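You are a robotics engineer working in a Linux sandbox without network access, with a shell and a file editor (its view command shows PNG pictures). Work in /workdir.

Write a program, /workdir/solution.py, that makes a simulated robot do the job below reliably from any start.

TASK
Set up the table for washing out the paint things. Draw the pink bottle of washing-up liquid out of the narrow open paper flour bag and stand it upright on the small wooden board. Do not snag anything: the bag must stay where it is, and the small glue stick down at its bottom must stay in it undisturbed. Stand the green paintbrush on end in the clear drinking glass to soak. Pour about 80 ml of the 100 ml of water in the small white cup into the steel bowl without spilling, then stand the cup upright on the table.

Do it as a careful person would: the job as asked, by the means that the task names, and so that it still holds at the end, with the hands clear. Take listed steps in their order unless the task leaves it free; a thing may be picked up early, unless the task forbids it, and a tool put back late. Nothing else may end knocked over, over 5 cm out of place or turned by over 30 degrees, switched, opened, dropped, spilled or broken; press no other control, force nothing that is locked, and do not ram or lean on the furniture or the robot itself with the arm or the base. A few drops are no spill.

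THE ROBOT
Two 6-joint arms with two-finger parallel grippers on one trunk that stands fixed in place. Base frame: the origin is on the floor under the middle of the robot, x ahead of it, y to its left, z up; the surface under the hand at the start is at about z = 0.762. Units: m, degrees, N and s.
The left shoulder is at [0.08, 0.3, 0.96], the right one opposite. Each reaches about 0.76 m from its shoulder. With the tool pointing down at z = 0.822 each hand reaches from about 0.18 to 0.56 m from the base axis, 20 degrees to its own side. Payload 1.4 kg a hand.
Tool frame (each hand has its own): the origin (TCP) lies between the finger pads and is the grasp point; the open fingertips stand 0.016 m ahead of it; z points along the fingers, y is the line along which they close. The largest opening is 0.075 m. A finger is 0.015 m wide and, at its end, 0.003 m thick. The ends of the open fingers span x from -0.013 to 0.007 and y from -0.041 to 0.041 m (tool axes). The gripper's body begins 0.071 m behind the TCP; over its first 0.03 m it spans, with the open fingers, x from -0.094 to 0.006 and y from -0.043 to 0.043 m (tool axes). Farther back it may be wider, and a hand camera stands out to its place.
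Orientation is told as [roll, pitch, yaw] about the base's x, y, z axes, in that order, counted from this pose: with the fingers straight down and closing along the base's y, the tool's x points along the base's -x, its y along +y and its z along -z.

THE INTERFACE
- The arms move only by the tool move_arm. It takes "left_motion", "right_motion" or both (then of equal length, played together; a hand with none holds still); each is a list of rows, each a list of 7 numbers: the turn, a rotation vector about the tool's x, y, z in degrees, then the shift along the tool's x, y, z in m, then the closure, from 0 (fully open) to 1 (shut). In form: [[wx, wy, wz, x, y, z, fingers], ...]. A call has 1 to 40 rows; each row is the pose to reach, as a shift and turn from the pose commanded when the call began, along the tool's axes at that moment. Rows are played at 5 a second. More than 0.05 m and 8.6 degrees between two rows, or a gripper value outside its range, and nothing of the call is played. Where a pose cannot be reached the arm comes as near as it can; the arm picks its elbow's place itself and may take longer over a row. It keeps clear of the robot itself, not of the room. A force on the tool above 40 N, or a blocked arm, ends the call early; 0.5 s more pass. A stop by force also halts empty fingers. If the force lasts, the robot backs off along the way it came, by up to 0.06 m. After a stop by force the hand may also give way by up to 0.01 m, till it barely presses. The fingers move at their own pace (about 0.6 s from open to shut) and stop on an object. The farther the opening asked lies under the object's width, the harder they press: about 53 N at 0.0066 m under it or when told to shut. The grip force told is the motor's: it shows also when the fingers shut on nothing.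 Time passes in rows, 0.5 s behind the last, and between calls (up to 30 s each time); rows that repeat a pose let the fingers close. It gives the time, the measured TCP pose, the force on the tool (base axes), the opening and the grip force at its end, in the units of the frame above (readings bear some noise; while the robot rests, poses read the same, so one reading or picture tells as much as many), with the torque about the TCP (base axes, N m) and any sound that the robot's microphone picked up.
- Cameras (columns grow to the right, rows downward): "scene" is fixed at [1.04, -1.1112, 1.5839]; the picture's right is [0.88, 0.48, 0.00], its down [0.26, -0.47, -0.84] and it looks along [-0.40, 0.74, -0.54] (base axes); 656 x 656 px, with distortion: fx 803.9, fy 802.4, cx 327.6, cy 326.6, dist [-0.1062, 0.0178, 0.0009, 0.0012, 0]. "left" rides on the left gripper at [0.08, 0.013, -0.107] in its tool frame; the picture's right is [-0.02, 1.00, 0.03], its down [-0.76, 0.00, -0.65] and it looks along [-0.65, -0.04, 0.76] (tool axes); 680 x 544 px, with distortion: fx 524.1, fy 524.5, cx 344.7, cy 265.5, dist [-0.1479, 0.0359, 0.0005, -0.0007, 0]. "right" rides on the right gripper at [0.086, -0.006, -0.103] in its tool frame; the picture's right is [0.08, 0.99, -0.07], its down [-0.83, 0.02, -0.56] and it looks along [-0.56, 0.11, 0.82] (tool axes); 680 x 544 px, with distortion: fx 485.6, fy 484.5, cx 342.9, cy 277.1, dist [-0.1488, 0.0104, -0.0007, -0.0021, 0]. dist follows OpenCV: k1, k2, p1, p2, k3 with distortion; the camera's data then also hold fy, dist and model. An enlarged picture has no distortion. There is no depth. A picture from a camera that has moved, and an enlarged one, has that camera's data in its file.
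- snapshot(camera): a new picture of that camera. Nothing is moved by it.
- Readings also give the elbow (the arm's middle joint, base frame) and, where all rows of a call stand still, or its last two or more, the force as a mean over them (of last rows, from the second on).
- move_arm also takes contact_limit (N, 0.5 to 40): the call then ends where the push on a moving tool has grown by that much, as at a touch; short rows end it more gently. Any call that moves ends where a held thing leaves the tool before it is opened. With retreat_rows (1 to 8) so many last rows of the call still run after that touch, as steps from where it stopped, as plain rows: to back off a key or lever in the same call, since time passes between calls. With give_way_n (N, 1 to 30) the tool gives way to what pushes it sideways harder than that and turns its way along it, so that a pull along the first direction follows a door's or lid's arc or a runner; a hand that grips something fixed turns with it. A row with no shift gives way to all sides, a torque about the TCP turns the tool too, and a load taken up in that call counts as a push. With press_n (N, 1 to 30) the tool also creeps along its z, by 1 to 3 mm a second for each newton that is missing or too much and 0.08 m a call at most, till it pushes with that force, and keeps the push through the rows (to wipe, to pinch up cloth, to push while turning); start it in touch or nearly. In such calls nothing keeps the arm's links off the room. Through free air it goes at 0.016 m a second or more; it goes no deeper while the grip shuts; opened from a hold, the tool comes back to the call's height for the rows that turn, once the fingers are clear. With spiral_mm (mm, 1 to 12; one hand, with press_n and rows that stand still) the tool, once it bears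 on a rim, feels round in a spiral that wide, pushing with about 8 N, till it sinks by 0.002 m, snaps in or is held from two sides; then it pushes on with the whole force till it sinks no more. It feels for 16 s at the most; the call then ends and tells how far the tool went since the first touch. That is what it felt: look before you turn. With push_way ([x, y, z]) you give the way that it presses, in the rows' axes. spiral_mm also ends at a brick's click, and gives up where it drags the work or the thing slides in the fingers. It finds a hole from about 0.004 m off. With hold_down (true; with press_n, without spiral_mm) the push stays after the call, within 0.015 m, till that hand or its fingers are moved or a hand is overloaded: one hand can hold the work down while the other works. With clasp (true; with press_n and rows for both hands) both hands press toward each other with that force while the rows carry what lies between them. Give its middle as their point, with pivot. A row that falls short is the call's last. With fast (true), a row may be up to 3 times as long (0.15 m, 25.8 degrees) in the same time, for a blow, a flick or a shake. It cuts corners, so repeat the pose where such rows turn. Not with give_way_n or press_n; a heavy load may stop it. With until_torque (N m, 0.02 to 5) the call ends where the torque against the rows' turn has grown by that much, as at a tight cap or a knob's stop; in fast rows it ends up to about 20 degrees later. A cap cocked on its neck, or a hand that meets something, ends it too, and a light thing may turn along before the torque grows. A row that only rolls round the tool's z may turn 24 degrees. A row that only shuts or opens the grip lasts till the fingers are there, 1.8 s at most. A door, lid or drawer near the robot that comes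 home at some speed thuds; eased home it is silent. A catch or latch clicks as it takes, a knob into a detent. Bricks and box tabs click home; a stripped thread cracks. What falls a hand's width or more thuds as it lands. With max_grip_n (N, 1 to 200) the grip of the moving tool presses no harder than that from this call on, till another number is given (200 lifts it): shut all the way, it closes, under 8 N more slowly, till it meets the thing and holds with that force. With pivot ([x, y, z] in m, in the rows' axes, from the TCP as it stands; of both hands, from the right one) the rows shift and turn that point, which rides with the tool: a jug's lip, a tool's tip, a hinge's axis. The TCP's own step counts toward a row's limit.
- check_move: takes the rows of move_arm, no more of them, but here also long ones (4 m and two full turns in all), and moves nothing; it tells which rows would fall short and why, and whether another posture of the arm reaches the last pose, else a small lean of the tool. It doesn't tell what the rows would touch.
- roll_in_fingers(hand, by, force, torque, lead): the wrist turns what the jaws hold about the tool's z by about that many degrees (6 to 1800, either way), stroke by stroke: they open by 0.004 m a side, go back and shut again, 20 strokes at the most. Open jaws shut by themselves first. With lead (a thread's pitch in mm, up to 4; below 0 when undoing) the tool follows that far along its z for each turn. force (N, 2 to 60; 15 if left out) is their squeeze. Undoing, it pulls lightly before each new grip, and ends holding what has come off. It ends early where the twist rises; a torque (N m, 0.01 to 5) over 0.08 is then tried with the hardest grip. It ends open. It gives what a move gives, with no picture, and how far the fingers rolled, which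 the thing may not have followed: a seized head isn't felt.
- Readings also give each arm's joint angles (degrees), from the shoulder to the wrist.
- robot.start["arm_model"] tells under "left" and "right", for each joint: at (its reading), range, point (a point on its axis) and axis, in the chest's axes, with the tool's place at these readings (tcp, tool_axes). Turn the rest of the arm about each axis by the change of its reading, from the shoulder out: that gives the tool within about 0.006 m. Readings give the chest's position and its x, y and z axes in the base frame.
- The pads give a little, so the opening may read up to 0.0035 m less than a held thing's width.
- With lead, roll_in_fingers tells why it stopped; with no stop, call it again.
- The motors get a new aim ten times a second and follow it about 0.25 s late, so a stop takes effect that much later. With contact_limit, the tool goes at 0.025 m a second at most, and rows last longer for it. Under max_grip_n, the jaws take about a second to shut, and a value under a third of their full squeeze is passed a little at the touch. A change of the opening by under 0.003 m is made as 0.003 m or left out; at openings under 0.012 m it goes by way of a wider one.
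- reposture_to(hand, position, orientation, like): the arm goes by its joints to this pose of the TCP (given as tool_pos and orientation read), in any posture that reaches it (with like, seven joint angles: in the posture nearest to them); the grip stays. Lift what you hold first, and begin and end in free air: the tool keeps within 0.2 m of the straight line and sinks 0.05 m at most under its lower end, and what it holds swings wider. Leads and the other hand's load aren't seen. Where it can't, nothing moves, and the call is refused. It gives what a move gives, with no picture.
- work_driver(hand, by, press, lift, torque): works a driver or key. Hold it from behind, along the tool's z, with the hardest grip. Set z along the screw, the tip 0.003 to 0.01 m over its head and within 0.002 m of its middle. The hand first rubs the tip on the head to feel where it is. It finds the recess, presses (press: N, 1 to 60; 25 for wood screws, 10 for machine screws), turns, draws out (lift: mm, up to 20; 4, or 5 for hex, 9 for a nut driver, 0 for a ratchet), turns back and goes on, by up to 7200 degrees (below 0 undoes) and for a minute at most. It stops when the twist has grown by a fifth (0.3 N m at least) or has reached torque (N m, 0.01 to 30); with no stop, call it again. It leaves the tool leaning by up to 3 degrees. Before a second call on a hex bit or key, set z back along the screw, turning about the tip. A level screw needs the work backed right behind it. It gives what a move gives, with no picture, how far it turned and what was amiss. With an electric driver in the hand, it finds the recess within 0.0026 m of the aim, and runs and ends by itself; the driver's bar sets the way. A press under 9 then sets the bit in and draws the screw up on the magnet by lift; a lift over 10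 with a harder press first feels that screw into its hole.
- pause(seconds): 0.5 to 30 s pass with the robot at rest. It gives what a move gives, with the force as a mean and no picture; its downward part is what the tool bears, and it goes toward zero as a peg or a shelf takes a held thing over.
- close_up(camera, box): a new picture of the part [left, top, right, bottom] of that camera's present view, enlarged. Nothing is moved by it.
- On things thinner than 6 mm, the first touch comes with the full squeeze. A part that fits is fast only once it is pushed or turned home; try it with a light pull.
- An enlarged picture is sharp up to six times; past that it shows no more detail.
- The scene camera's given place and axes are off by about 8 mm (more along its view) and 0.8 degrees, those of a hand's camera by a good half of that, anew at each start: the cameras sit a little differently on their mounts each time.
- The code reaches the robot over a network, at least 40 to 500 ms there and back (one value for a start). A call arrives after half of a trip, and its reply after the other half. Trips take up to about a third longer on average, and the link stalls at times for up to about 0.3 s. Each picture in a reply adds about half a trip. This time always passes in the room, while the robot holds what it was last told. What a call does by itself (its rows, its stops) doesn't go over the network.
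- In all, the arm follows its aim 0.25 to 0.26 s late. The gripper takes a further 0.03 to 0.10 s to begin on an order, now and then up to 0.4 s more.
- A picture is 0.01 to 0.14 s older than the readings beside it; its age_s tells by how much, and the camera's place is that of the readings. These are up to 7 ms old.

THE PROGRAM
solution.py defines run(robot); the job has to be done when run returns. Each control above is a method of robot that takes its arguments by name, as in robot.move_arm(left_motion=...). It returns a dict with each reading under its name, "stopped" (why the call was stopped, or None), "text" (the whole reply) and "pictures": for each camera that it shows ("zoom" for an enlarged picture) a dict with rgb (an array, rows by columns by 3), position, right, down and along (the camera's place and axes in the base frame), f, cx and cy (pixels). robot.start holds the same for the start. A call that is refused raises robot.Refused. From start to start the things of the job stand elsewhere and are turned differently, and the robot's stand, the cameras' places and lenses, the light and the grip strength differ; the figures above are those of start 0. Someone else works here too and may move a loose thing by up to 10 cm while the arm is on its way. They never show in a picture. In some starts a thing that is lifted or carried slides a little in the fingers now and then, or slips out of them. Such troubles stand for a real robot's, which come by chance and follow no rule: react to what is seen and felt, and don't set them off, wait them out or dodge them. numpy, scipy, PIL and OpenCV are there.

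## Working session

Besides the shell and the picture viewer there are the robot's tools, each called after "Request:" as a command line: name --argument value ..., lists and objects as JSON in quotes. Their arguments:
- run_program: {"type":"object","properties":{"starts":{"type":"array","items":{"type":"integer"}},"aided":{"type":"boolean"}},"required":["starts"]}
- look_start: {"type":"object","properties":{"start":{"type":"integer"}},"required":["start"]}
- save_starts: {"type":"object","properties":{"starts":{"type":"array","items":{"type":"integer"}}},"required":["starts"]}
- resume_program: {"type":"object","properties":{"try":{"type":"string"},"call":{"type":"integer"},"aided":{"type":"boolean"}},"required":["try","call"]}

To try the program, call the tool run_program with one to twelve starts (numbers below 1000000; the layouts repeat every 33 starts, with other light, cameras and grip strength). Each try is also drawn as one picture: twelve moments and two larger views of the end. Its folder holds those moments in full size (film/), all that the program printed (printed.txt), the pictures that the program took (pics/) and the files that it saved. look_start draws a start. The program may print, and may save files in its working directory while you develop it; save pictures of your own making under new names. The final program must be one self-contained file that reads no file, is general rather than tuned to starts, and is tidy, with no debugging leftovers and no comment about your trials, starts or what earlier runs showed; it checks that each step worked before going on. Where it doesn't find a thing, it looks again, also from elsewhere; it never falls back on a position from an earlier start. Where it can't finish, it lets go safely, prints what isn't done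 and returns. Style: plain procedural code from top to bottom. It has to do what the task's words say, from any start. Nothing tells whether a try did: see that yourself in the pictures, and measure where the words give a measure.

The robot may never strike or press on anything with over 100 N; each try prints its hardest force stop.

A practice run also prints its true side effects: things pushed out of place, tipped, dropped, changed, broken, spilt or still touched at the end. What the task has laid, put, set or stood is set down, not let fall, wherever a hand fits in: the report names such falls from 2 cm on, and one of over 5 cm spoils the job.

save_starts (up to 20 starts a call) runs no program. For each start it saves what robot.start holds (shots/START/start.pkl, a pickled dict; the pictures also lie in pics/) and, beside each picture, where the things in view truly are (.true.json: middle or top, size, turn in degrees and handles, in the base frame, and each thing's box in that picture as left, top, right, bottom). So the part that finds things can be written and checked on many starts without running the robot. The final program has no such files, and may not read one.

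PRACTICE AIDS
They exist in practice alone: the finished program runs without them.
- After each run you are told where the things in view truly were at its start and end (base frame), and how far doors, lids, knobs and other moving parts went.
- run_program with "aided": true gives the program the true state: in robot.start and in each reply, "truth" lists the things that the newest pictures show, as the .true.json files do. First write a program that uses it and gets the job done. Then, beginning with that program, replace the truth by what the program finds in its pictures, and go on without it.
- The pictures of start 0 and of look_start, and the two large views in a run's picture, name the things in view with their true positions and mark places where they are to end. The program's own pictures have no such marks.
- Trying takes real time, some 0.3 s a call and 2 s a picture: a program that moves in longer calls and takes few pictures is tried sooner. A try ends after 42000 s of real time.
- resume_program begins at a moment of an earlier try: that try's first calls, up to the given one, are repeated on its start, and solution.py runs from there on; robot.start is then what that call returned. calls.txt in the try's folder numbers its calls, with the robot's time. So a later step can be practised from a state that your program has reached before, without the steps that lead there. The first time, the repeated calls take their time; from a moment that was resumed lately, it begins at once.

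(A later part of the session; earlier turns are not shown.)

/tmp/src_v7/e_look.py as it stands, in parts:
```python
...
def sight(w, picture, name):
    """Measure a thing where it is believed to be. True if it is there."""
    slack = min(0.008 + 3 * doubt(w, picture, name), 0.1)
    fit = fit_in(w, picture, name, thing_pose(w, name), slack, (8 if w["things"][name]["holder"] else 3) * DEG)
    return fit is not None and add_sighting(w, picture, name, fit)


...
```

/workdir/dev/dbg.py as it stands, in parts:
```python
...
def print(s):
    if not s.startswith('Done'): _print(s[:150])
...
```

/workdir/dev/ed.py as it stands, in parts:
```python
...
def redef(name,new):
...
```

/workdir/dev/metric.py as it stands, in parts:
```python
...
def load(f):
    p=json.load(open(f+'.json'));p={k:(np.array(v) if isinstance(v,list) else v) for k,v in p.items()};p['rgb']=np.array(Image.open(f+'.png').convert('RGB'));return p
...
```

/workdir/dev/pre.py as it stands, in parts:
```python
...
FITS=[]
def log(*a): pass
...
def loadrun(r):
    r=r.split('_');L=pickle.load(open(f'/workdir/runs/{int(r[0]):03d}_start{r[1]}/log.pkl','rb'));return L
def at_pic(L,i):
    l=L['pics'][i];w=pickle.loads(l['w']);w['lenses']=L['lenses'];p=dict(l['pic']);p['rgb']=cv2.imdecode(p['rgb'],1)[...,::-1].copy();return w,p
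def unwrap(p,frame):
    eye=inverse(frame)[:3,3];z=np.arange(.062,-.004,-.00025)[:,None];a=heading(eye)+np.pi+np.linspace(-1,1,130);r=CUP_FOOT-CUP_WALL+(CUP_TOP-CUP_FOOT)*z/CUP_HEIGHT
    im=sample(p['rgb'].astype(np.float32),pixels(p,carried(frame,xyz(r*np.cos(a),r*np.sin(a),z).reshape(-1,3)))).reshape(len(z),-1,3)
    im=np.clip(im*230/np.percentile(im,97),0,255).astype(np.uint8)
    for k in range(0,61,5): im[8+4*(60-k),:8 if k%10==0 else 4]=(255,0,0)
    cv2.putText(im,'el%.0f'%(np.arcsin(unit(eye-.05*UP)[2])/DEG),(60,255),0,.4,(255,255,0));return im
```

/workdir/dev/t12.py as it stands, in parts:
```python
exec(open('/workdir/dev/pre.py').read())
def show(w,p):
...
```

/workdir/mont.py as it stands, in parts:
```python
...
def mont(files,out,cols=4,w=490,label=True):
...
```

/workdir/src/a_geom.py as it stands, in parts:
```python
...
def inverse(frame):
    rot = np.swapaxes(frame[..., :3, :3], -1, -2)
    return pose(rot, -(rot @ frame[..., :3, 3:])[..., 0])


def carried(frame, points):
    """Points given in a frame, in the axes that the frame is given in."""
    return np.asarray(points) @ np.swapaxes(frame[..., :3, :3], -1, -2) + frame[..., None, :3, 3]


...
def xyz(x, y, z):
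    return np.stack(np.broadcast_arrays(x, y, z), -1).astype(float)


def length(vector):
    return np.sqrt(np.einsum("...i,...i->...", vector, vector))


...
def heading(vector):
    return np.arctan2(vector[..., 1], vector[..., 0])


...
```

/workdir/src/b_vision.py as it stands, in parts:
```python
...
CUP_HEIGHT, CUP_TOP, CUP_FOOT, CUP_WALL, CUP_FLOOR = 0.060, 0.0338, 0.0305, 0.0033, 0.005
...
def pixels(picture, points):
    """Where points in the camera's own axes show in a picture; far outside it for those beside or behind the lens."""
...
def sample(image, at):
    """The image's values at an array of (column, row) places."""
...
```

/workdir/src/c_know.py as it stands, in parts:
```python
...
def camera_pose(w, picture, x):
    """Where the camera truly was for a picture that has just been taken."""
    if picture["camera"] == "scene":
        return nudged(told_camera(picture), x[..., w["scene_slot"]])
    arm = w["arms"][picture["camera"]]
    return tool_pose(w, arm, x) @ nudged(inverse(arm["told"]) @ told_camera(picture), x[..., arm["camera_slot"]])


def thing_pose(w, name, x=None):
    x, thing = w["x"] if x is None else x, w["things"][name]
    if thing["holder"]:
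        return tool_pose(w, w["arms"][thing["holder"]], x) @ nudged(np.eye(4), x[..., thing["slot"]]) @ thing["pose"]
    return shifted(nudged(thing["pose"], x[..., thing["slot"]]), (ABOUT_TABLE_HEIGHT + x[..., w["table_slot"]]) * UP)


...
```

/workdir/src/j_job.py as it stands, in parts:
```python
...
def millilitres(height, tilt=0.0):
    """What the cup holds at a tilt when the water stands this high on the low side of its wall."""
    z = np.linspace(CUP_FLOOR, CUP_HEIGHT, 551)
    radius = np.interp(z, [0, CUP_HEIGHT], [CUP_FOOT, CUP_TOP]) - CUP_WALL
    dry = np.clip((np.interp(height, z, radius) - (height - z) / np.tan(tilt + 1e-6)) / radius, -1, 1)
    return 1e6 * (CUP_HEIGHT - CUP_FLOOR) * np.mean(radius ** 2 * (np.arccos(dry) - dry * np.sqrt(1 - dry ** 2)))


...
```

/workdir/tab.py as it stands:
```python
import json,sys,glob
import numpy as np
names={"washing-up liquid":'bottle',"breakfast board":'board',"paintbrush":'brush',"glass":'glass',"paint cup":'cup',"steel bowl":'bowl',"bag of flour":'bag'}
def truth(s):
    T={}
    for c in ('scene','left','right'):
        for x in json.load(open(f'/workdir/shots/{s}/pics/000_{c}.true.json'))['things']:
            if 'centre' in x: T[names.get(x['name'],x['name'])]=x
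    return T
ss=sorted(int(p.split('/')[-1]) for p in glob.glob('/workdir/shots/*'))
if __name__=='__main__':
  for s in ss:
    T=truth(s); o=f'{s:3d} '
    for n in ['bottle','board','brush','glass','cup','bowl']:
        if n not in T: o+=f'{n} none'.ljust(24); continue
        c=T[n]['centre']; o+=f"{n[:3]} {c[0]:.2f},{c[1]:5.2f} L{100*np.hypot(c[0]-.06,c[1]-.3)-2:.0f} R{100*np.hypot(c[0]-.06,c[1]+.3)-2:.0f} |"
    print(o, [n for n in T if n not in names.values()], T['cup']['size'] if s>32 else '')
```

```bash
cd /workdir && cat src/i_steps.py src/j_job.py; cat dev/dbg.py dev/pre.py dev/ed.py lg build.sh
```

```text
# ---------------------------------------------------------------- taking and setting down

GOES_TO = {"bottle": "board", "brush": "glass", "cup": "bowl"}
WEIGHT = {"bottle": 4.6, "brush": 0.15, "cup": 1.95}
BALANCE_HEIGHT = {"bottle": 0.09, "brush": 0.0, "cup": 0.027}
GRIP_FORCE = {"bottle": 50, "brush": 30, "cup": 25}


def moved_with(w, tools, name, before):
    """Tool poses that were planned for a thing at an earlier pose, made to fit its present one."""
    now = thing_pose(w, name)
    return now @ inverse(before) @ tools if name == "brush" else shifted(tools, (now - before)[:3, 3])


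def has_moved(w, name, before):
    change = difference(before, thing_pose(w, name))
    return length(change[:3]) > 0.015 or (name in ("brush", "board") and abs(change[5]) > 8 * DEG)


def look_closely(w, arm, name, like):
    if aim_camera(w, arm, name, middle_of(w, name), like, 0.22 + SHAPES[name][2]) and name in sight_all(w, arm["name"]):
        return
    locate(w, name, arm)


def reach_for(w, name):
    """Bring an open hand around a thing, looking again at each stage. Gives the plan for it."""
    for _ in range(5):
        review(w)
        for needed in [GOES_TO[name]] + ["bag"] * (name == "bottle") + [name]:
            locate(w, needed)
        for arm in w["arms"].values():
            park(w, arm)
        plan, before = plan_taking(w, name), thing_pose(w, name)
        arm, (ready, grip) = plan["arm"], plan["tools"][0]
        log("plan", name, arm["name"], plan["cost"], plan["kind"], joints_for(arm, grip) / DEG)  #DBG
        for seen in [GOES_TO[name]] * (plan["kind"] == "direct") + [name]:
            look_closely(w, arm, seen, (PARKED + joints_for(arm, ready)) / 2)
        if has_moved(w, name, before):
            log("  MOVED", name, 1000 * difference(before, thing_pose(w, name))[:3])  #DBG
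            continue
        travel(w, arm, joints_for(arm, moved_with(w, ready, name, before)))
        for short in (0.035, 0.0, None):
            locate(w, name, arm)
            if has_moved(w, name, before):
                log("  MOVED", name, short, 1000 * difference(before, thing_pose(w, name))[:3])  #DBG
                go_straight(w, arm, ready, 0.4)
                set_fingers(w, arm, WIDEST_GAP)
                break
            if short is None:
                return dict(plan, tools=[moved_with(w, tools, name, before) for tools in plan["tools"]])
            if short == 0 and name == "brush":
                set_fingers(w, arm, OPENING[name])
            go_straight(w, arm, backed_off(moved_with(w, grip, name, before), short + 0.012 * (name == "brush")), 0.4)
            settle(w, arm, 0.001)
    raise RuntimeError(f"the {name} doesn't stay in its place")


def between_the_pads(name, held):
    """A thing's pose in the tool after the pads have centred it and lined it up."""
    axis = held[:3, 0 if name == "brush" else 2]
    held = pose(from_vector(np.cross(axis, unit(axis * [1, 0, 1])))) @ held
    return shifted(held, [0, -held[1, 3], 0])


def close_on(w, arm, name, grip):
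    """Shut the fingers on a thing and take up its weight."""
    go_straight(w, arm, shifted(grip, -0.003 * (name == "brush") * UP), 0.2)
    log_state(w, arm, name, "at grip")  #DBG
    set_fingers(w, arm, 0.0, GRIP_FORCE[name])
    if abs(arm["gap"] - GRIP_WIDTH[name]) > 0.007:
        raise RuntimeError(f"the fingers missed the {name}")
    held = between_the_pads(name, inverse(tool_of(arm)) @ thing_pose(w, name))
    note_held(w, arm, name, held, [0.003, 0.0007, 0.003, DEG, 3 * DEG, DEG])
    arm["hook"] = carried(held, [BALANCE_HEIGHT[name] * UP])[0]
    go_straight(w, arm, shifted(grip, 0.003 * UP), weight=WEIGHT[name])


def bear_load(w, arm):
    """Judge the load's weight by how far the arm hangs under its goal, and make up for it."""
    yields = levers(arm, arm["q"], arm["hook"]) / STIFFNESS / FRICTION
    extra = yields @ ((arm["q"] - arm["goal"]) / FRICTION) / (yields @ yields + 1)
    log("  extra weight", extra)  #DBG
    follow(w, arm, arm["goal"], weight=arm["weight"] + np.clip(extra, -1, 1))
    settle(w, arm, 0.002)


def draw_out(w, arm, grip, lifted):
    """Draw the bottle up in short stages, easing toward the bag's middle once it is past the glue stick."""
    upright, change = turn(2, heading(thing_pose(w, "bottle")[:3, 0])), difference(grip, lifted)
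    arm["hook"] = np.zeros(3)
    for share in np.linspace(0.2, 1, 5):
        late = max(share - 0.4, 0) / 0.6
        go_straight(w, arm, nudged(grip, change * [late, late, share, late, late, late]), 0.25)
        log_state(w, arm, "bottle", "draw")  #DBG
        settle(w, arm, 0.003, 1)
    hanging = pose(tool_of(arm)[:3, :3].T @ upright) @ pose(at=-COLLAR_HEIGHT * UP)
    note_held(w, arm, "bottle", between_the_pads("bottle", hanging), [0.003, 0.0007, 0.003, DEG, DEG, DEG])


def lift(w, arm, name, grip, lifted):
    go_straight(w, arm, shifted(grip, 0.015 * UP), 0.2)
    if name != "brush":
        bear_load(w, arm)
    if name == "bottle":
        draw_out(w, arm, grip, lifted)
    else:
        go_straight(w, arm, lifted, 0.3)
        log_state(w, arm, name, "lifted")  #DBG


def is_holding(arm, name):
    return arm["closure"] == 1 and arm["gap"] > 0.5 * GRIP_WIDTH[name]


def check_grip(w, arm):
    """Measure anew how the thing sits in the fingers, for it may have slid."""
    name, held = load_of(w, arm)
    if not is_holding(arm, name):
        raise RuntimeError(f"the {name} has slipped out of the fingers")
    note_held(w, arm, name, held, [0.006, 0.0007, 0.006, 0.5 * DEG, (1 if name == "bottle" else 8) * DEG, 0.5 * DEG])
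    for camera in (arm["name"], "scene", other_arm(w, arm)["name"]):
        confirm(w, camera, name)
    arm["hook"] = carried(load_of(w, arm)[1], [BALANCE_HEIGHT[name] * UP])[0]
    log_state(w, arm, name, "grip change %s" % (w["x"][w["things"][name]["slot"]] / np.repeat([1e-3, DEG], 3))[[0, 2, 4]])  #DBG


def put(w, arm, down, away):
    """Hand the load's weight over to what is just under it, open the fingers and draw the hand back."""
    name = load_of(w, arm)[0]
    go_straight(w, arm, shifted(down, -0.002 * UP), 0.1)
    follow(w, arm, arm["goal"], weight=0.0)
    log_state(w, arm, name, "down")  #DBG
    note_standing(w, name, thing_pose(w, name), STANDING * [0.15, 0.15, 1, 1, 1, 0.3])
    set_fingers(w, arm, OPENING[name])
    settle(w, arm, 0.003, 1)
    go_straight(w, arm, away, 0.4)
    if OPENING[name] < WIDEST_GAP:
        set_fingers(w, arm, WIDEST_GAP)


def set_down(w, arm, tools):
    (above, down), (_, away) = tools
    travel(w, arm, joints_for(arm, above), 0.5)
    go_straight(w, arm, shifted(down, 0.012 * UP), 0.3)
    settle(w, arm, 0.002)
    put(w, arm, down, away)


def take(w, name):
    """Get a thing into a hand that can use it, by way of another place on the table if need be."""
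    for _ in range(4):
        plan = reach_for(w, name)
        arm, (_, grip), lifted, *further = plan["arm"], *plan["tools"]
        close_on(w, arm, name, grip)
        if plan["kind"] == "slide":
            go_straight(w, arm, shifted(lifted, 0.003 * UP), 0.12)
            put(w, arm, *further[0])
            continue
        lift(w, arm, name, grip, lifted[0])
        check_grip(w, arm)
        if plan["kind"] == "direct":
            return arm
        set_down(w, arm, further[:2])
    raise RuntimeError(f"the {name} could not be taken in a grip that will do")


def bring(w, name):
    """Take a thing and carry it over its goal, making sure of both there. Gives the arm and the tool poses that follow."""
    arm, goal = take(w, name), GOES_TO[name]
    for _ in range(4):
        park(w, other_arm(w, arm))
        review(w)
        tools, before, held = plan_using(w, arm), thing_pose(w, goal), load_of(w, arm)[1]
        travel(w, arm, joints_for(arm, tools[0][0]), 0.8 if name == "brush" else 0.5)
        settle(w, arm, 0.003)
        locate(w, goal, arm)
        check_grip(w, arm)
        slide = held @ inverse(load_of(w, arm)[1])
        tools = [moved_with(w, part, goal, before) @ slide for part in tools]
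        slid = length(difference(np.eye(4), slide) * [1, 1, 1, 0.1, 0.1, 0.1]) > 0.008
        if room_at(arm, np.concatenate(tools)).min() > 0 and not slid and not has_moved(w, goal, before):
            return arm, tools
        log("  AGAIN", slid, goal, 1000 * difference(before, thing_pose(w, goal))[:3])  #DBG
    raise RuntimeError(f"the {name} could not be brought over the {goal}")


def recover(w, arm):
    """After trouble: back off, set down what is still held, let go and withdraw."""
    load = load_of(w, arm)
    if load and not is_holding(arm, load[0]):
        del w["things"][load[0]]
        load, arm["weight"], arm["came_from"] = None, 0.0, None
        start_afresh(w, arm)
    if arm["came_from"] is not None:
        behind = arm["came_from"][:length(arm["came_from"] - arm["q"]).argmin() + 1][::-1]
        follow(w, arm, behind[length((tool_at(arm, behind) - tool_of(arm))[:, :3, 3]) < 0.06], 0.4)
        start_afresh(w, arm)
    if load:
        check_grip(w, arm)
        set_down(w, arm, plan_setting(w, arm, thing_pose(w, load[0])[:3, 3]))
    elif arm["closure"] > 0 or clearance(w, arm, arm["q"]) < 0.015:
        set_fingers(w, arm, arm["gap"] + 0.015)
        go_straight(w, arm, backed_off(tool_of(arm), 0.07), 0.4)
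        set_fingers(w, arm, WIDEST_GAP)
    park(w, arm)


# ---------------------------------------------------------------- the bottle and the brush

def bottle_onto_board(w):
    def on_board():
        locate(w, "board")
        locate(w, "bottle")
        return (abs(inverse(thing_pose(w, "board")) @ thing_pose(w, "bottle"))[:2, 3] < BOARD_HALF[:2] - 0.025).all()

    if not on_board():
        arm, tools = bring(w, "bottle")
        set_down(w, arm, tools)
        park(w, arm)
        if not on_board():
            raise RuntimeError("the bottle isn't standing well on the board")


def brush_in_glass(w):
    """Whether the brush is seen standing in the glass, with its bristles on the floor and its handle against the rim."""
    locate(w, "glass")
    dice, foot = w["dice"], thing_pose(w, "glass")[:3, 3]
    tips = foot + GLASS_FLOOR * UP + turn(2, dice.uniform(0, 2 * np.pi, 6000))[..., 0] * 0.024 * dice.random((6000, 1)) ** 0.5
    rims = foot + GLASS_HEIGHT * UP + turn(2, dice.uniform(0, 2 * np.pi, 6000))[..., 0] * (GLASS_TOP - 0.01)
    axes = turn(2, heading(tips - rims)) @ turn(1, np.arcsin(unit(rims - tips)[:, 2]))
    frames = pose(axes, tips) @ pose(at=[-BRUSH_HALF, 0, 0])
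    cameras = ["scene"] * bool(visible(w, "scene", carried(frames[:40], [[-0.06, 0, 0]])[:, 0], "brush").mean() > 0.7)
    for arm in free_arms(w, foot):
        if len(cameras) < 2 and aim_camera(w, arm, "brush", foot + 0.13 * UP, distance=0.4):
            sight_all(w, arm["name"])
            cameras.append(arm["name"])
    pictures = [take_picture(w, camera, foot + 0.12 * UP, 0.14) for camera in cameras]
    scores = np.zeros(len(frames))
    for picture in pictures:
        views = inverse(camera_pose(w, picture, w["x"])) @ frames
        blur = 0.002 * picture["f"] / length(views[0, :3, 3])
        scores += np.maximum(outline_scores(picture, "brush", views, slopes(picture["rgb"].astype(np.float32), blur)), 0)
    before = dict(w["things"])
    note_leaning(w, "brush", frames[scores.argmax()])
    if any([sight(w, picture, "brush") for picture in pictures]):
        return True
    w["things"] = before
    return False


def brush_into_glass(w):
    if "brush" not in w["things"] and brush_in_glass(w):
        return
    arm, ((above,), (down, leaning), (_, away)) = bring(w, "brush")
    go_straight(w, arm, above, 0.4)
    settle(w, arm, 0.002)
    go_straight(w, arm, shifted(down, 0.01 * UP), 0.3)
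    settle(w, arm, 0.002)
    go_straight(w, arm, np.array([down, leaning]), 0.2)
    log_state(w, arm, "brush", "leaning")  #DBG
    note_leaning(w, "brush", thing_pose(w, "brush"))
    arm["weight"] = 0.0
    set_fingers(w, arm, 0.022)
    set_fingers(w, arm, WIDEST_GAP)
    go_straight(w, arm, away, 0.3)
    park(w, arm)
    if not brush_in_glass(w):
        del w["things"]["brush"]
        raise RuntimeError("the brush isn't seen standing in the glass")


# ---------------------------------------------------------------- the water

FILLED, TO_POUR = 100.0, 80.0
CREST = 0.0014


def millilitres(height, tilt=0.0):
    """What the cup holds at a tilt when the water stands this high on the low side of its wall."""
    z = np.linspace(CUP_FLOOR, CUP_HEIGHT, 551)
    radius = np.interp(z, [0, CUP_HEIGHT], [CUP_FOOT, CUP_TOP]) - CUP_WALL
    dry = np.clip((np.interp(height, z, radius) - (height - z) / np.tan(tilt + 1e-6)) / radius, -1, 1)
    return 1e6 * (CUP_HEIGHT - CUP_FLOOR) * np.mean(radius ** 2 * (np.arccos(dry) - dry * np.sqrt(1 - dry ** 2)))


def water_line(picture, frame):
    return None


def water_in_cup(w):
    """Look into the resting cup and read the water line on its far wall. Gives millilitres, or None if no line shows."""
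    locate(w, "cup")
    for arm in free_arms(w, middle_of(w, "cup")):
        if aim_camera(w, arm, "cup", middle_of(w, "cup"), distance=0.25, steep=True):
            picture = picture_of(w, arm["name"], "cup", thing_pose(w, "cup"), 0.02)
            log("  level picture", len(_LOG) - 1)  #DBG
            if sight(w, picture, "cup"):
                line = water_line(picture, inverse(camera_pose(w, picture, w["x"])) @ thing_pose(w, "cup"))
                return line and millilitres(line)
    return None


def tilt_cup(w, arm, cups, start, end, pace, weight=None):
    """Move the held cup from one tilt to another, along its poses at even steps from upright to the full tilt."""
    at = np.linspace(start, end, 7)[1:] / FULL_TILT * (len(cups) - 1)
    k = np.minimum(at.astype(int), len(cups) - 2)
    way = nudged(cups[k], (at - k)[:, None] * difference(cups[k], cups[k + 1]))
    go_straight(w, arm, way @ inverse(load_of(w, arm)[1]), pace, weight)


def pour(w, arm, tools, keep):
    """Tilt the cup slowly till it can hold no more than what is to be kept, wait for the flow to end, and right it."""
    tilts = np.linspace(FULL_TILT, 40 * DEG, 33)
    last = np.interp(keep, [millilitres(CUP_HEIGHT + CREST / np.cos(tilt), tilt) for tilt in tilts], tilts)
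    cups, bowl, tilt = tools @ load_of(w, arm)[1], thing_pose(w, "bowl"), 18 * DEG
    log_pour(w, arm, cups)  #DBG
    tilt_cup(w, arm, cups, 0, tilt, 0.25)
    try:
        for further in (40 * DEG, last - 7 * DEG, last):
            settle(w, arm, 0.003)
            locate(w, "bowl", arm)
            if has_moved(w, "bowl", bowl):
                raise RuntimeError("the bowl has been moved")
            check_grip(w, arm)
            tilt_cup(w, arm, cups, tilt, further, 0.13, arm["weight"] - 0.26)
            tilt = further
        settle(w, arm, 0.001)
        w["robot"].pause(seconds=3)
        log_state(w, arm, "cup", "poured %.1f" % (last / DEG))  #DBG
    finally:
        if is_holding(arm, "cup"):
            tilt_cup(w, arm, cups, tilt, 0, 0.4)


def pour_water(w):
    water = water_in_cup(w)
    keep = w.setdefault("water_to_keep", (water if water and abs(water - FILLED) < 25 else FILLED) - TO_POUR)
    if water is None or water > keep + 12:
        home = thing_pose(w, "cup")[:3, 3]
        arm, (tools,) = bring(w, "cup")
        pour(w, arm, tools, keep)
        check_grip(w, arm)
        review(w)
        set_down(w, arm, plan_setting(w, arm, home))
        water = water_in_cup(w)
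        if water is not None and water > keep + 12:
            raise RuntimeError(f"{water:.0f} ml are still in the cup")


# ---------------------------------------------------------------- the job

STEPS = (("bottle", bottle_onto_board, "standing the bottle on the board"),
         ("brush", brush_into_glass, "standing the brush in the glass"),
         ("cup", pour_water, "pouring the water into the bowl"))


def attempt(w, action, *arguments):
    """Do something and say whether it went through; if not, print why."""
    try:
        action(w, *arguments)
        return True
    except (RuntimeError, w["robot"].Refused) as trouble:
        print(f"Trouble: {trouble}.")
        log("TROUBLE", action.__name__, trouble)  #DBG
        return False


def raise_hands(w):
    for arm in w["arms"].values():
        go_straight(w, arm, shifted(tool_of(arm), 0.1 * UP))
        park(w, arm)


def run(robot):
    w = new_world(robot)
    log_start(w)  #DBG
    attempt(w, raise_hands)
    for name, step, _ in STEPS:
        for _ in range(4):
            if len(w["things"]) < len(THINGS):
                attempt(w, survey)
                log_things(w)  #DBG
            log("==", step.__name__)  #DBG
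            done = attempt(w, step)
            for arm in w["arms"].values():
                attempt(w, recover, arm)
            if done:
                w["finished"].append(name)
                break
    for name, _, words in STEPS:
        print(f"{'Done' if name in w['finished'] else 'NOT done'}: {words}.")

import pickle as _pk, time as _time
_OUT=[];_LOG=[];_MOV=[];_FIT=[];_TR={}
_NM={"washing-up liquid":'bottle',"breakfast board":'board',"paintbrush":'brush',"glass":'glass',"paint cup":'cup',"steel bowl":'bowl',"bag of flour":'bag'}
np.set_printoptions(precision=1,suppress=True,linewidth=200)
_T=[0.]
def log(*a):
    _OUT.append('%3.0f '%_T[0]+' '.join(('%.2f'%x if isinstance(x,float) else ' '.join(str(x).split()) if isinstance(x,np.ndarray) else str(x)) for x in a));open('log.txt','w').write('\n'.join(_OUT)+'\n')
def log_move(w,a,reply,n):
    _T[0]=reply['time'];hand=a['name']
    _MOV.append(dict(hand=hand,t=reply['time'],n=n,order=a['order'].copy(),read=a['read'].copy(),goal=a['goal'].copy(),q=a['q'].copy(),way=a['way'].copy(),weight=a['weight'],hook=np.array(a['hook']),gap=a['gap'],force=reply[hand+'_force'],told=a['told'],drag=a['drag'].copy()))
    odd=[l for l in reply['text'].split('\n') if not l.startswith(('left_','right_','chest','time')) and 'joints allow' not in l]
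    if odd: log('  !!',odd)
def truths(r): return {_NM.get(t['name'],t['name']):t for t in r.get('truth') or [] if 'centre' in t}
def log_start(w): _TR.update(truths(w['robot'].start))
def log_pic(w,cam,r):
    p=dict(list(r['pictures'].values())[0],camera=cam);p['rgb']=cv2.imencode('.jpg',p['rgb'][...,::-1],[cv2.IMWRITE_JPEG_QUALITY,97,cv2.IMWRITE_JPEG_SAMPLING_FACTOR,cv2.IMWRITE_JPEG_SAMPLING_FACTOR_444])[1];_TR.update(truths(r))
    _LOG.append(dict(cam=cam,pic=p,truth=truths(r),t=_T[0],w=_pk.dumps({k:v for k,v in w.items() if k not in("robot","lenses","certainty","legs")})))
def log_fit(w,p,n,f):
    if not f: log('    .',len(_LOG)-1,p['camera'],n,'none');return
    view,at,wt=f['dbg'];W=240;im=np.clip(view['rgb'],0,255).astype(np.uint8);s=W/im.shape[0];im=cv2.resize(im,(W,W),interpolation=cv2.INTER_AREA)
    for a,k in zip(at,wt): cv2.circle(im,tuple(int(v) for v in np.round(((a+.5)*s-.5)*8)),5,(0,255,255) if k>.5 else (255,0,0),-1,cv2.LINE_AA,3)
    _FIT.append(dict(i=len(_LOG)-1,n=n,cam=p['camera'],found=f['found'],im=cv2.imencode('.jpg',im)[1]))
    if f['found']<=GOOD_FIT: log('    .',len(_LOG)-1,p['camera'],n,'poor',float(f['found']))
_add=add_sighting
def add_sighting(w,p,n,f):
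    ok=_add(w,p,n,f)
    if n!='fingers': _FIT[-1].update(ok=ok,misfit=f['misfit'])
    log('    .',len(_LOG)-1,p['camera'],n,float(f['found']),'misfit %.0f'%f['misfit'],'' if ok else 'REFUSED');return ok
_MID=dict(bottle=.1125,board=.006,brush=0,glass=.048,cup=.03,bowl=.046,bag=.094)
def _err(w,n): return 1000*(carried(thing_pose(w,n),[[0,0,_MID[n]]])[0]-_TR[n]['centre']) if n in _TR else 1000*thing_pose(w,n)[:3,3]
def log_things(w): log('things',*[x for n in w['things'] for x in (n,np.round(_err(w,n)).astype(int))])
def log_state(w,a,n,tag):
    o=[]
    if _TR:
        take_picture(w,'scene',middle_of(w,n),.2)
        if n in _LOG[-1]['truth']: o=['#%d'%(len(_LOG)-1),'err',_err(w,n),'tilt',_TR[n]['tilt'],'%.0f'%(np.arccos(min(thing_pose(w,n)[2,2],1))/DEG)]+(['bag',_TR['bag']['centre'],_TR['bag']['tilt']] if n=='bottle' and 'bag' in _TR else [])
    log('  ',tag,'off',difference(tool_at(a,a['goal']),tool_of(a))/np.repeat([1e-3,DEG],3),'gap %.1f'%(1000*a['gap']),*o)
def log_save(w):
    log('end; pictures',len(_LOG),'moves',len(_MOV),'cpu',_time.process_time())
    _pk.dump(dict(pics=_LOG,moves=_MOV,fits=_FIT,lenses=w['lenses']),open('log.pkl','wb'))
def log_pour(w,arm,c):
    d=-c[-1][2,:3]*[1,1,0];lip=carried(c,[unit(d)*CUP_TOP+UP*.06])[:,0]-thing_pose(w,'bowl')[:3,3];g=inverse(load_of(w,arm)[1])
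    log('  pour psi %.0f'%(((heading(d)-heading(g[:3,2]))/DEG+180)%360-180),'lip',lip[1]*1000,lip[-1,2]*1000,'grip',g[:3,3]*1000,'pitch %.0f'%(np.arcsin(-g[2,2])/DEG))
_run=run;_W=[];_ls=log_start
def log_start(w): _W.append(w);_ls(w)
_print=print
def print(s):
    if not s.startswith('Done'): _print(s[:150])
def run(robot):
    try: _run(robot)
    except Exception:
        import traceback;log(traceback.format_exc());_print('CRASH')
    log_save(_W[0])
import os;os.environ['OMP_NUM_THREADS']='1';os.environ['OPENBLAS_NUM_THREADS']='1'
import sys,pickle,time,glob;sys.path.insert(0,'/workdir')
from tab import truth
from mont import mont
for _f in sorted(glob.glob('/workdir/src/*.py')): exec(compile(open(_f).read(),_f,'exec'))
np.set_printoptions(precision=2,suppress=True,linewidth=200)
FITS=[]
def log(*a): pass
def log_pic(*a): pass
def log_move(*a): pass
def log_fit(w,p,n,f):
    if f: FITS.append((n,f))
def tpose(t,n):
    c=np.array(t['centre'],float)
    if n!='brush': c[2]=t['foot_top_z'][0]
    return pose(turn(2,t['yaw']*DEG),c)
def dbgim(m,txt='',W=260):
    view,at,w=m['dbg'];im=np.clip(view['rgb'],0,255).astype(np.uint8);s=W/im.shape[0];im=cv2.resize(im,(W,W),interpolation=cv2.INTER_CUBIC)
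    for a,k in zip(at,w): cv2.circle(im,tuple(np.round(((a+.5)*s-.5)*8).astype(int)),5,(0,255,255) if k>.5 else (255,0,0),-1,cv2.LINE_AA,3)
    cv2.putText(im,f"{m['found']:.2f} "+txt,(20,14),0,.45,(255,255,0));return im
class Still:
    def __init__(s,k): s.start=pickle.load(open(f'/workdir/shots/{k}/start.pkl','rb'))
    def snapshot(s,camera): return {'pictures':{camera:s.start['pictures'][camera]}}
    def close_up(s,camera,box): return {'pictures':{'zoom':s.start['pictures'][camera]}}
def true_world(s):
    T=truth(s);w=new_world(Still(s))
    if s==7: T['glass']=dict(centre=[.68,-.02,.8],yaw=0,foot_top_z=[.76,0])
    if 'bag' not in T:
        b=T['bottle'];T['bag']=dict(b,centre=list(carried(tpose(b,'bottle'),[[.015,0,0]])[0]))
    for n in THINGS: note_standing(w,n,tpose(T[n],n))
    for a in w['arms'].values(): a['read']=PARKED;a['goal']=PARKED
    refresh_arms(w);return w
def loadrun(r):
    r=r.split('_');L=pickle.load(open(f'/workdir/runs/{int(r[0]):03d}_start{r[1]}/log.pkl','rb'));return L
def at_pic(L,i):
    l=L['pics'][i];w=pickle.loads(l['w']);w['lenses']=L['lenses'];p=dict(l['pic']);p['rgb']=cv2.imdecode(p['rgb'],1)[...,::-1].copy();return w,p
def unwrap(p,frame):
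    eye=inverse(frame)[:3,3];z=np.arange(.062,-.004,-.00025)[:,None];a=heading(eye)+np.pi+np.linspace(-1,1,130);r=CUP_FOOT-CUP_WALL+(CUP_TOP-CUP_FOOT)*z/CUP_HEIGHT
    im=sample(p['rgb'].astype(np.float32),pixels(p,carried(frame,xyz(r*np.cos(a),r*np.sin(a),z).reshape(-1,3)))).reshape(len(z),-1,3)
    im=np.clip(im*230/np.percentile(im,97),0,255).astype(np.uint8)
    for k in range(0,61,5): im[8+4*(60-k),:8 if k%10==0 else 4]=(255,0,0)
    cv2.putText(im,'el%.0f'%(np.arcsin(unit(eye-.05*UP)[2])/DEG),(60,255),0,.4,(255,255,0));return im
import re,glob
def _find(t):
    r=[f for f in sorted(glob.glob('/workdir/src/*.py')) if t in open(f).read()];assert len(r)==1,(t,r);return r[0]
def sub(a,b):
    f=_find(a);s=open(f).read();assert s.count(a)==1,(a,s.count(a));open(f,'w').write(s.replace(a,b))
def redef(name,new):
    f=_find('\ndef '+name+'(');s=open(f).read();i=s.index('\ndef '+name+'(')+1;m=re.search(r'\n\n\n(?=\S)',s[i:]);j=i+m.start() if m else len(s.rstrip('\n'))
    open(f,'w').write(s[:i]+new.strip('\n')+s[j:] if new else s[:i-3]+s[j:])
#!/bin/bash
# lg 8_18 [t0 t1] [all]
r=${1%_*};s=${1#*_};f=/workdir/runs/$(printf %03d $r)_start$s/log.txt
if [ -n "$4" ]; then cat $f; else grep -v '     \. ' $f; fi | awk -v a=${2:-0} -v b=${3:-9999} '($1+0>=a && $1+0<=b) || ($1+0==0 && a==0)' | sed 's/  */ /g' | cut -c1-190
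cd /workdir; cat src/*.py dev/dbg.py $@ > solution.py; python3 -m py_compile solution.py && wc -l solution.py
```

```bash
cd /workdir; for s in 23 29 5 18 12 17; do echo == $s; grep "level picture" runs/008_start$s/log.txt; done; cat pv.py mont.py; ls runs
```

```text
== 23
243   level picture 106
353   level picture 145
== 29
314   level picture 86
461   level picture 124
610   level picture 168
== 5
235   level picture 68
306   level picture 83
323   level picture 89
340   level picture 95
== 18
205   level picture 73
330   level picture 111
382   level picture 126
526   level picture 169
== 12
474   level picture 163
608   level picture 200
== 17
188   level picture 69
257   level picture 84
279   level picture 93
303   level picture 100
import sys,pickle,cv2,glob,numpy as np
from mont import mont
# pv.py COLS W run:idx,idx  (prefix f = fit overlays of that picture)
ims=[]
for a in sys.argv[3:]:
    r,ix=a.split(':');r=r.split('_');L=pickle.load(open(f'/workdir/runs/{int(r[0]):03d}_start{r[1]}/log.pkl','rb'))
    for i in ix.split(','):
        new=[f['im'] for f in L['fits'] if f['i']==int(i[1:])] if i[0]=='f' else [L['pics'][int(i)]['pic']['rgb']]
        for e in new:
            im=cv2.imdecode(e,1);im=np.ascontiguousarray(im if i[0]=='f' else im[...,::-1]);im=cv2.resize(im,None,fx=int(sys.argv[2])/im.shape[1],fy=int(sys.argv[2])/im.shape[1],interpolation=cv2.INTER_AREA)
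            cv2.putText(im,r[1]+':'+i,(3,14),0,.45,(255,255,0));ims.append(im)
mont(ims,'/workdir/v/m.jpg',int(sys.argv[1]),int(sys.argv[2]),False)
import sys
from PIL import Image, ImageDraw
def mont(files,out,cols=4,w=490,label=True):
    ims=[Image.open(f).convert('RGB') if isinstance(f,str) else Image.fromarray(f) for f in files]
    ims=[i.resize((w,round(i.height*w/i.width)),Image.LANCZOS) for i in ims]
    h=max(i.height for i in ims); rows=(len(ims)+cols-1)//cols
    W=Image.new('RGB',(w*min(cols,len(ims)),h*rows))
    for k,i in enumerate(ims):
        if label: ImageDraw.Draw(i).text((3,3),files[k][-32:] if isinstance(files[k],str) else str(k),fill=(0,255,255))
        W.paste(i,(w*(k%cols),h*(k//cols)))
    W.save(out,quality=90)
if __name__=='__main__': mont(sys.argv[3:],'v/m.jpg',int(sys.argv[1]),int(sys.argv[2]))
003_start0
004_start0
004_start33
004_start66
004_start99
005_start0
006_start0
006_start10
006_start16
006_start2
006_start5
006_start6
007_start2
007_start23
007_start4
008_start12
008_start17
008_start18
008_start23
008_start29
008_start5
009_start5
```

```bash
cd /workdir && cat > dev/t13.py <<'E'
exec(open('/workdir/dev/pre.py').read())
import re
out=[]
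for r in sys.argv[1:]:
    L=loadrun(r);d='/workdir/runs/%03d_start%s'%(int(r.split('_')[0]),r.split('_')[1])
    for i in map(int,re.findall(r'level picture (\d+)',open(d+'/log.txt').read())):
        w,p=at_pic(L,i)
        if sight(w,p,'cup'):
            fr=inverse(camera_pose(w,p,w['x']))@thing_pose(w,'cup')
            out.append((r,i,p,fr,FITS[-1][1]['pose'],L['pics'][i]['truth'].get('cup')))
pickle.dump(out,open('/workdir/dev/levels_%s.pkl'%sys.argv[1].split('_')[0],'wb'))
print(len(out),out[0][-1])
E
python3 dev/t13.py 8_23 8_29 8_5 8_18 8_12 8_17
cat > dev/t14.py <<'E'
exec(open('/workdir/dev/pre.py').read())
O=pickle.load(open('/workdir/dev/levels_8.pkl','rb'));ims=[]
for r,i,p,fr,fp,t in O:
    if (r,i) in (('8_5',89),('8_5',95),('8_17',93),('8_17',100),('8_17',84),('8_5',83)): continue
    im=cv2.resize(p['rgb'],(264,264));u=unwrap(p,fp);im=np.hstack([im,u]);cv2.putText(im,f'{r}:{i}',(3,14),0,.45,(255,255,0));ims.append(im)
mont(ims,'v/m.jpg',4,394,False)
E
python3 dev/t14.py
```

```text
19 {'name': 'paint cup', 'centre': [0.661, -0.183, 0.787], 'size': [0.068, 0.068, 0.06], 'yaw': -55.0, 'tilt': 0, 'foot_top_z': [0.757, 0.817]}
```

View /workdir/v/m.jpg

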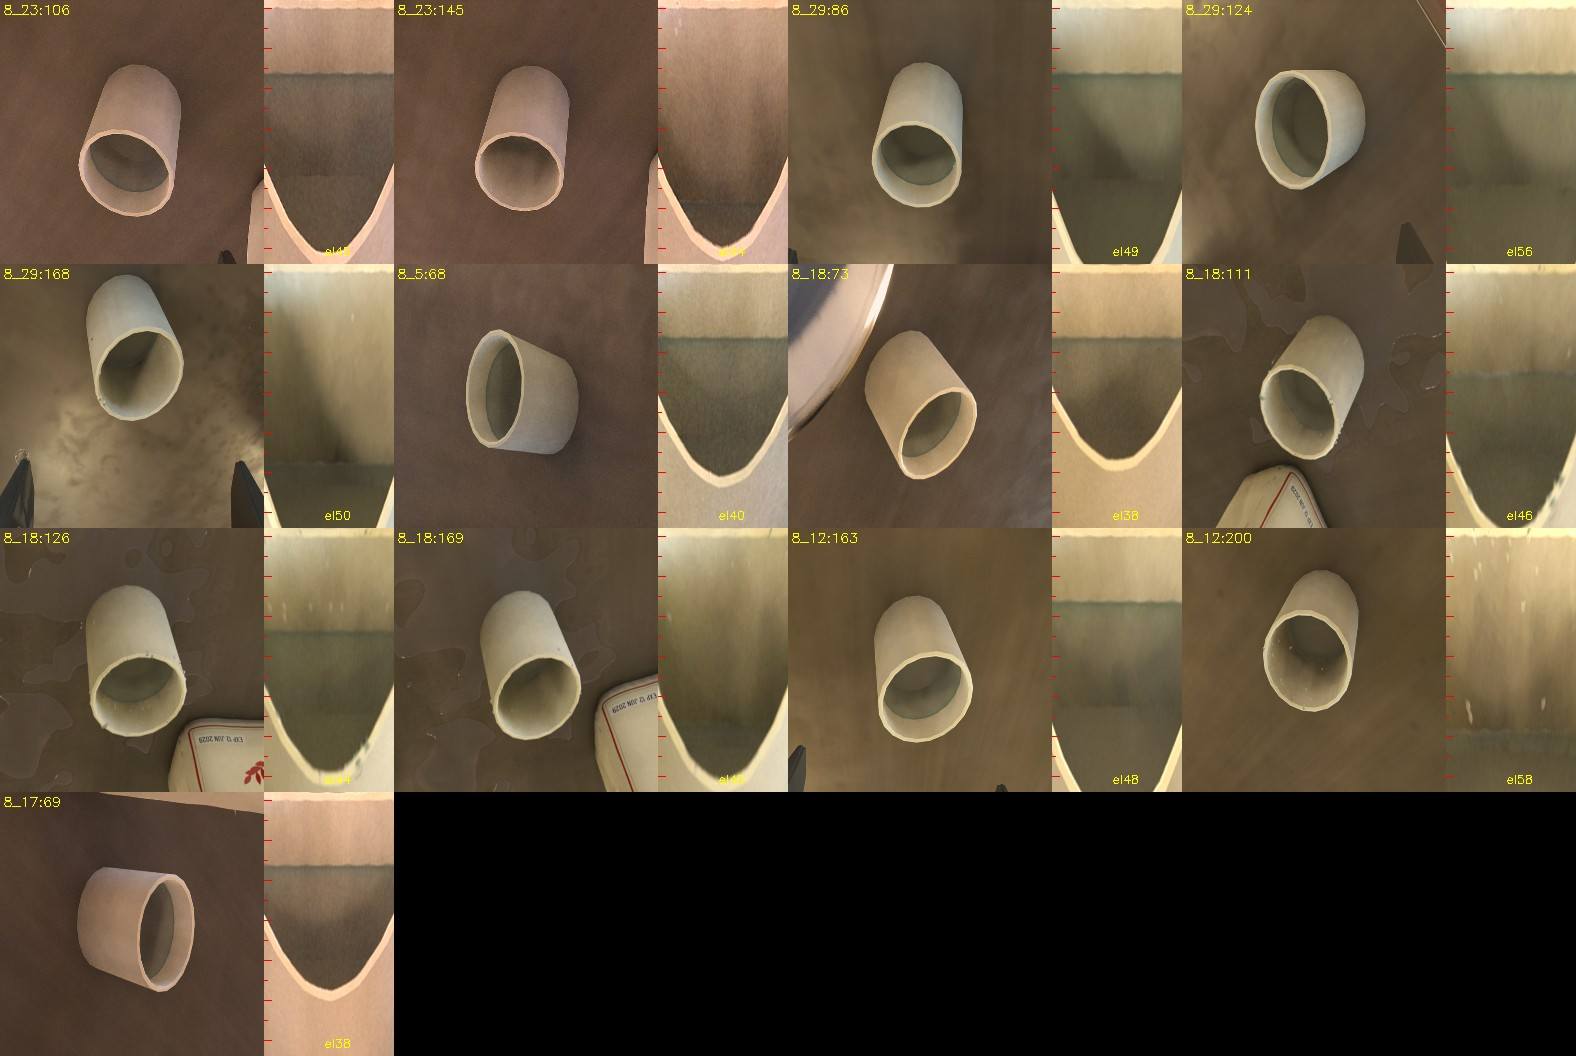

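```bash
cd /workdir && python3 - <<'E'
exec(open('dev/ed.py').read())
redef('water_line','''
def water_line(picture, frame):
    """The height at which the cup's far wall turns darker all along, given its pose in the camera's axes; or None."""
    eye, z = inverse(frame)[:3, 3], np.arange(CUP_FLOOR, CUP_HEIGHT - 0.002, 0.00025)[:, None]
    radius = np.interp(z, [0, CUP_HEIGHT], [CUP_FOOT, CUP_TOP]) - CUP_WALL
    around = heading(-eye) + np.linspace(-0.8, 0.8, 100)
    wall = xyz(radius * np.cos(around), radius * np.sin(around), z)
    at_rim = wall + (eye - wall) * ((CUP_HEIGHT - z) / (eye[2] - z))[..., None]
    shown = (length(at_rim[..., :2]) < CUP_TOP - CUP_WALL - 0.002)[:-6]
    shade = np.log(5 + sample(picture["rgb"][..., 0].astype(np.float32), pixels(picture, carried(frame, wall))))
    steps = (np.minimum(shade[6:] - shade[:-6], 0.5) * shown).sum(1) / (shown.sum(1) + 10)
    steps -= np.median(steps)
    log("  water step", float(steps.max()), float(1000 * z[steps.argmax() + 3, 0]))  #DBG
    return z[steps.argmax() + 3, 0] if steps.max() > 0.06 else None
''')
E
cat > dev/t14.py <<'E'
exec(open('/workdir/dev/pre.py').read())
log=print
for f in sorted(glob.glob('/workdir/dev/levels_*.pkl')):
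  for r,i,p,fr,fp,t in pickle.load(open(f,'rb')):
    a=water_line(p,fr);b=water_line(p,fp);print(r,i,a and round(millilitres(a),1),b and round(millilitres(b),1))
E
python3 dev/t14.py | paste - - - | sed 's/\([0-9]\.[0-9][0-9][0-9]\)[0-9]*/\1/g'; grep -h "poured\|pour psi" runs/008_*/log.txt
```

```text
  water step 0.226 46.500	  water step 0.367 44.000	8_23 106 106.6 99.7
  water step 0.061 12.750	  water step 0.082 11.750	8_23 145 18.8 16.3
  water step 0.369 44.000	  water step 0.395 43.750	8_29 86 99.7 99.1
  water step 0.292 43.500	  water step 0.387 43.750	8_29 124 98.3 99.1
  water step 0.052 11.250	  water step 0.052 11.750	8_29 168 None None
  water step 0.368 45.000	  water step 0.367 43.750	8_5 68 102.5 99.1
  water step 0.367 45.500	  water step 0.360 43.750	8_5 83 103.8 99.1
  water step 0.346 43.750	  water step 0.350 43.750	8_5 89 99.1 99.1
  water step 0.359 42.500	  water step 0.370 43.750	8_5 95 95.6 99.1
  water step 0.349 44.500	  water step 0.369 43.750	8_18 73 101.1 99.1
  water step 0.088 35.500	  water step 0.090 35.250	8_18 111 76.7 76.2
  water step 0.184 34.500	  water step 0.210 36.500	8_18 126 74.0 79.4
  water step 0.011 14.750	  water step 0.012 12.750	8_18 169 None None
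  water step 0.260 44.750	  water step 0.366 43.750	8_12 163 101.9 99.1
  water step 0.017 14.500	  water step 0.054 10.500	8_12 200 None None
  water step 0.381 44.250	  water step 0.396 44.000	8_17 69 100.5 99.7
  water step 0.334 43.500	  water step 0.344 44.000	8_17 84 98.3 99.7
  water step 0.369 43.500	  water step 0.368 44.000	8_17 93 98.3 99.7
  water step 0.335 44.250	  water step 0.383 44.000	8_17 100 100.5 99.7
535   pour psi -8 lip [ -1.8 -10.2 89.4] 60.00 grip [ 0.6 0. 39.7] pitch 36
569    poured 68.4 off [ 0.7 1.1 -0.4 -0.1 0.4 -0.3] gap 62.6 #194 err [-2.6 1.2 1.1] tilt 69 68
447   pour psi 9 lip [-3.7 22.9 82. ] 74.01 grip [ 6.8 5.4 53.5] pitch 37
481    poured 68.4 off [-2.4 0.2 -1.5 0.2 1.1 -0.3] gap 64.1 #163 err [-4.3 0.3 0. ] tilt 67 68
289   pour psi -41 lip [-1.3 -2.9 98.1] 79.02 grip [ 2.8 1.1 40.3] pitch 36
319    poured 68.4 off [-0.7 0.1 -0.2 -0.3 0.1 -0. ] gap 65.7 #138 err [1. 4.5 8.4] tilt 68 68
525   pour psi -71 lip [-74.6 -31.6 143.8] 99.94 grip [-11.1 3.2 50.5] pitch 26
569    poured 68.4 off [-0.1 -0.9 4.5 -0. -0.2 -0.1] gap 66.3 #160 err [-6.2 21.2 8. ] tilt 68 68
```

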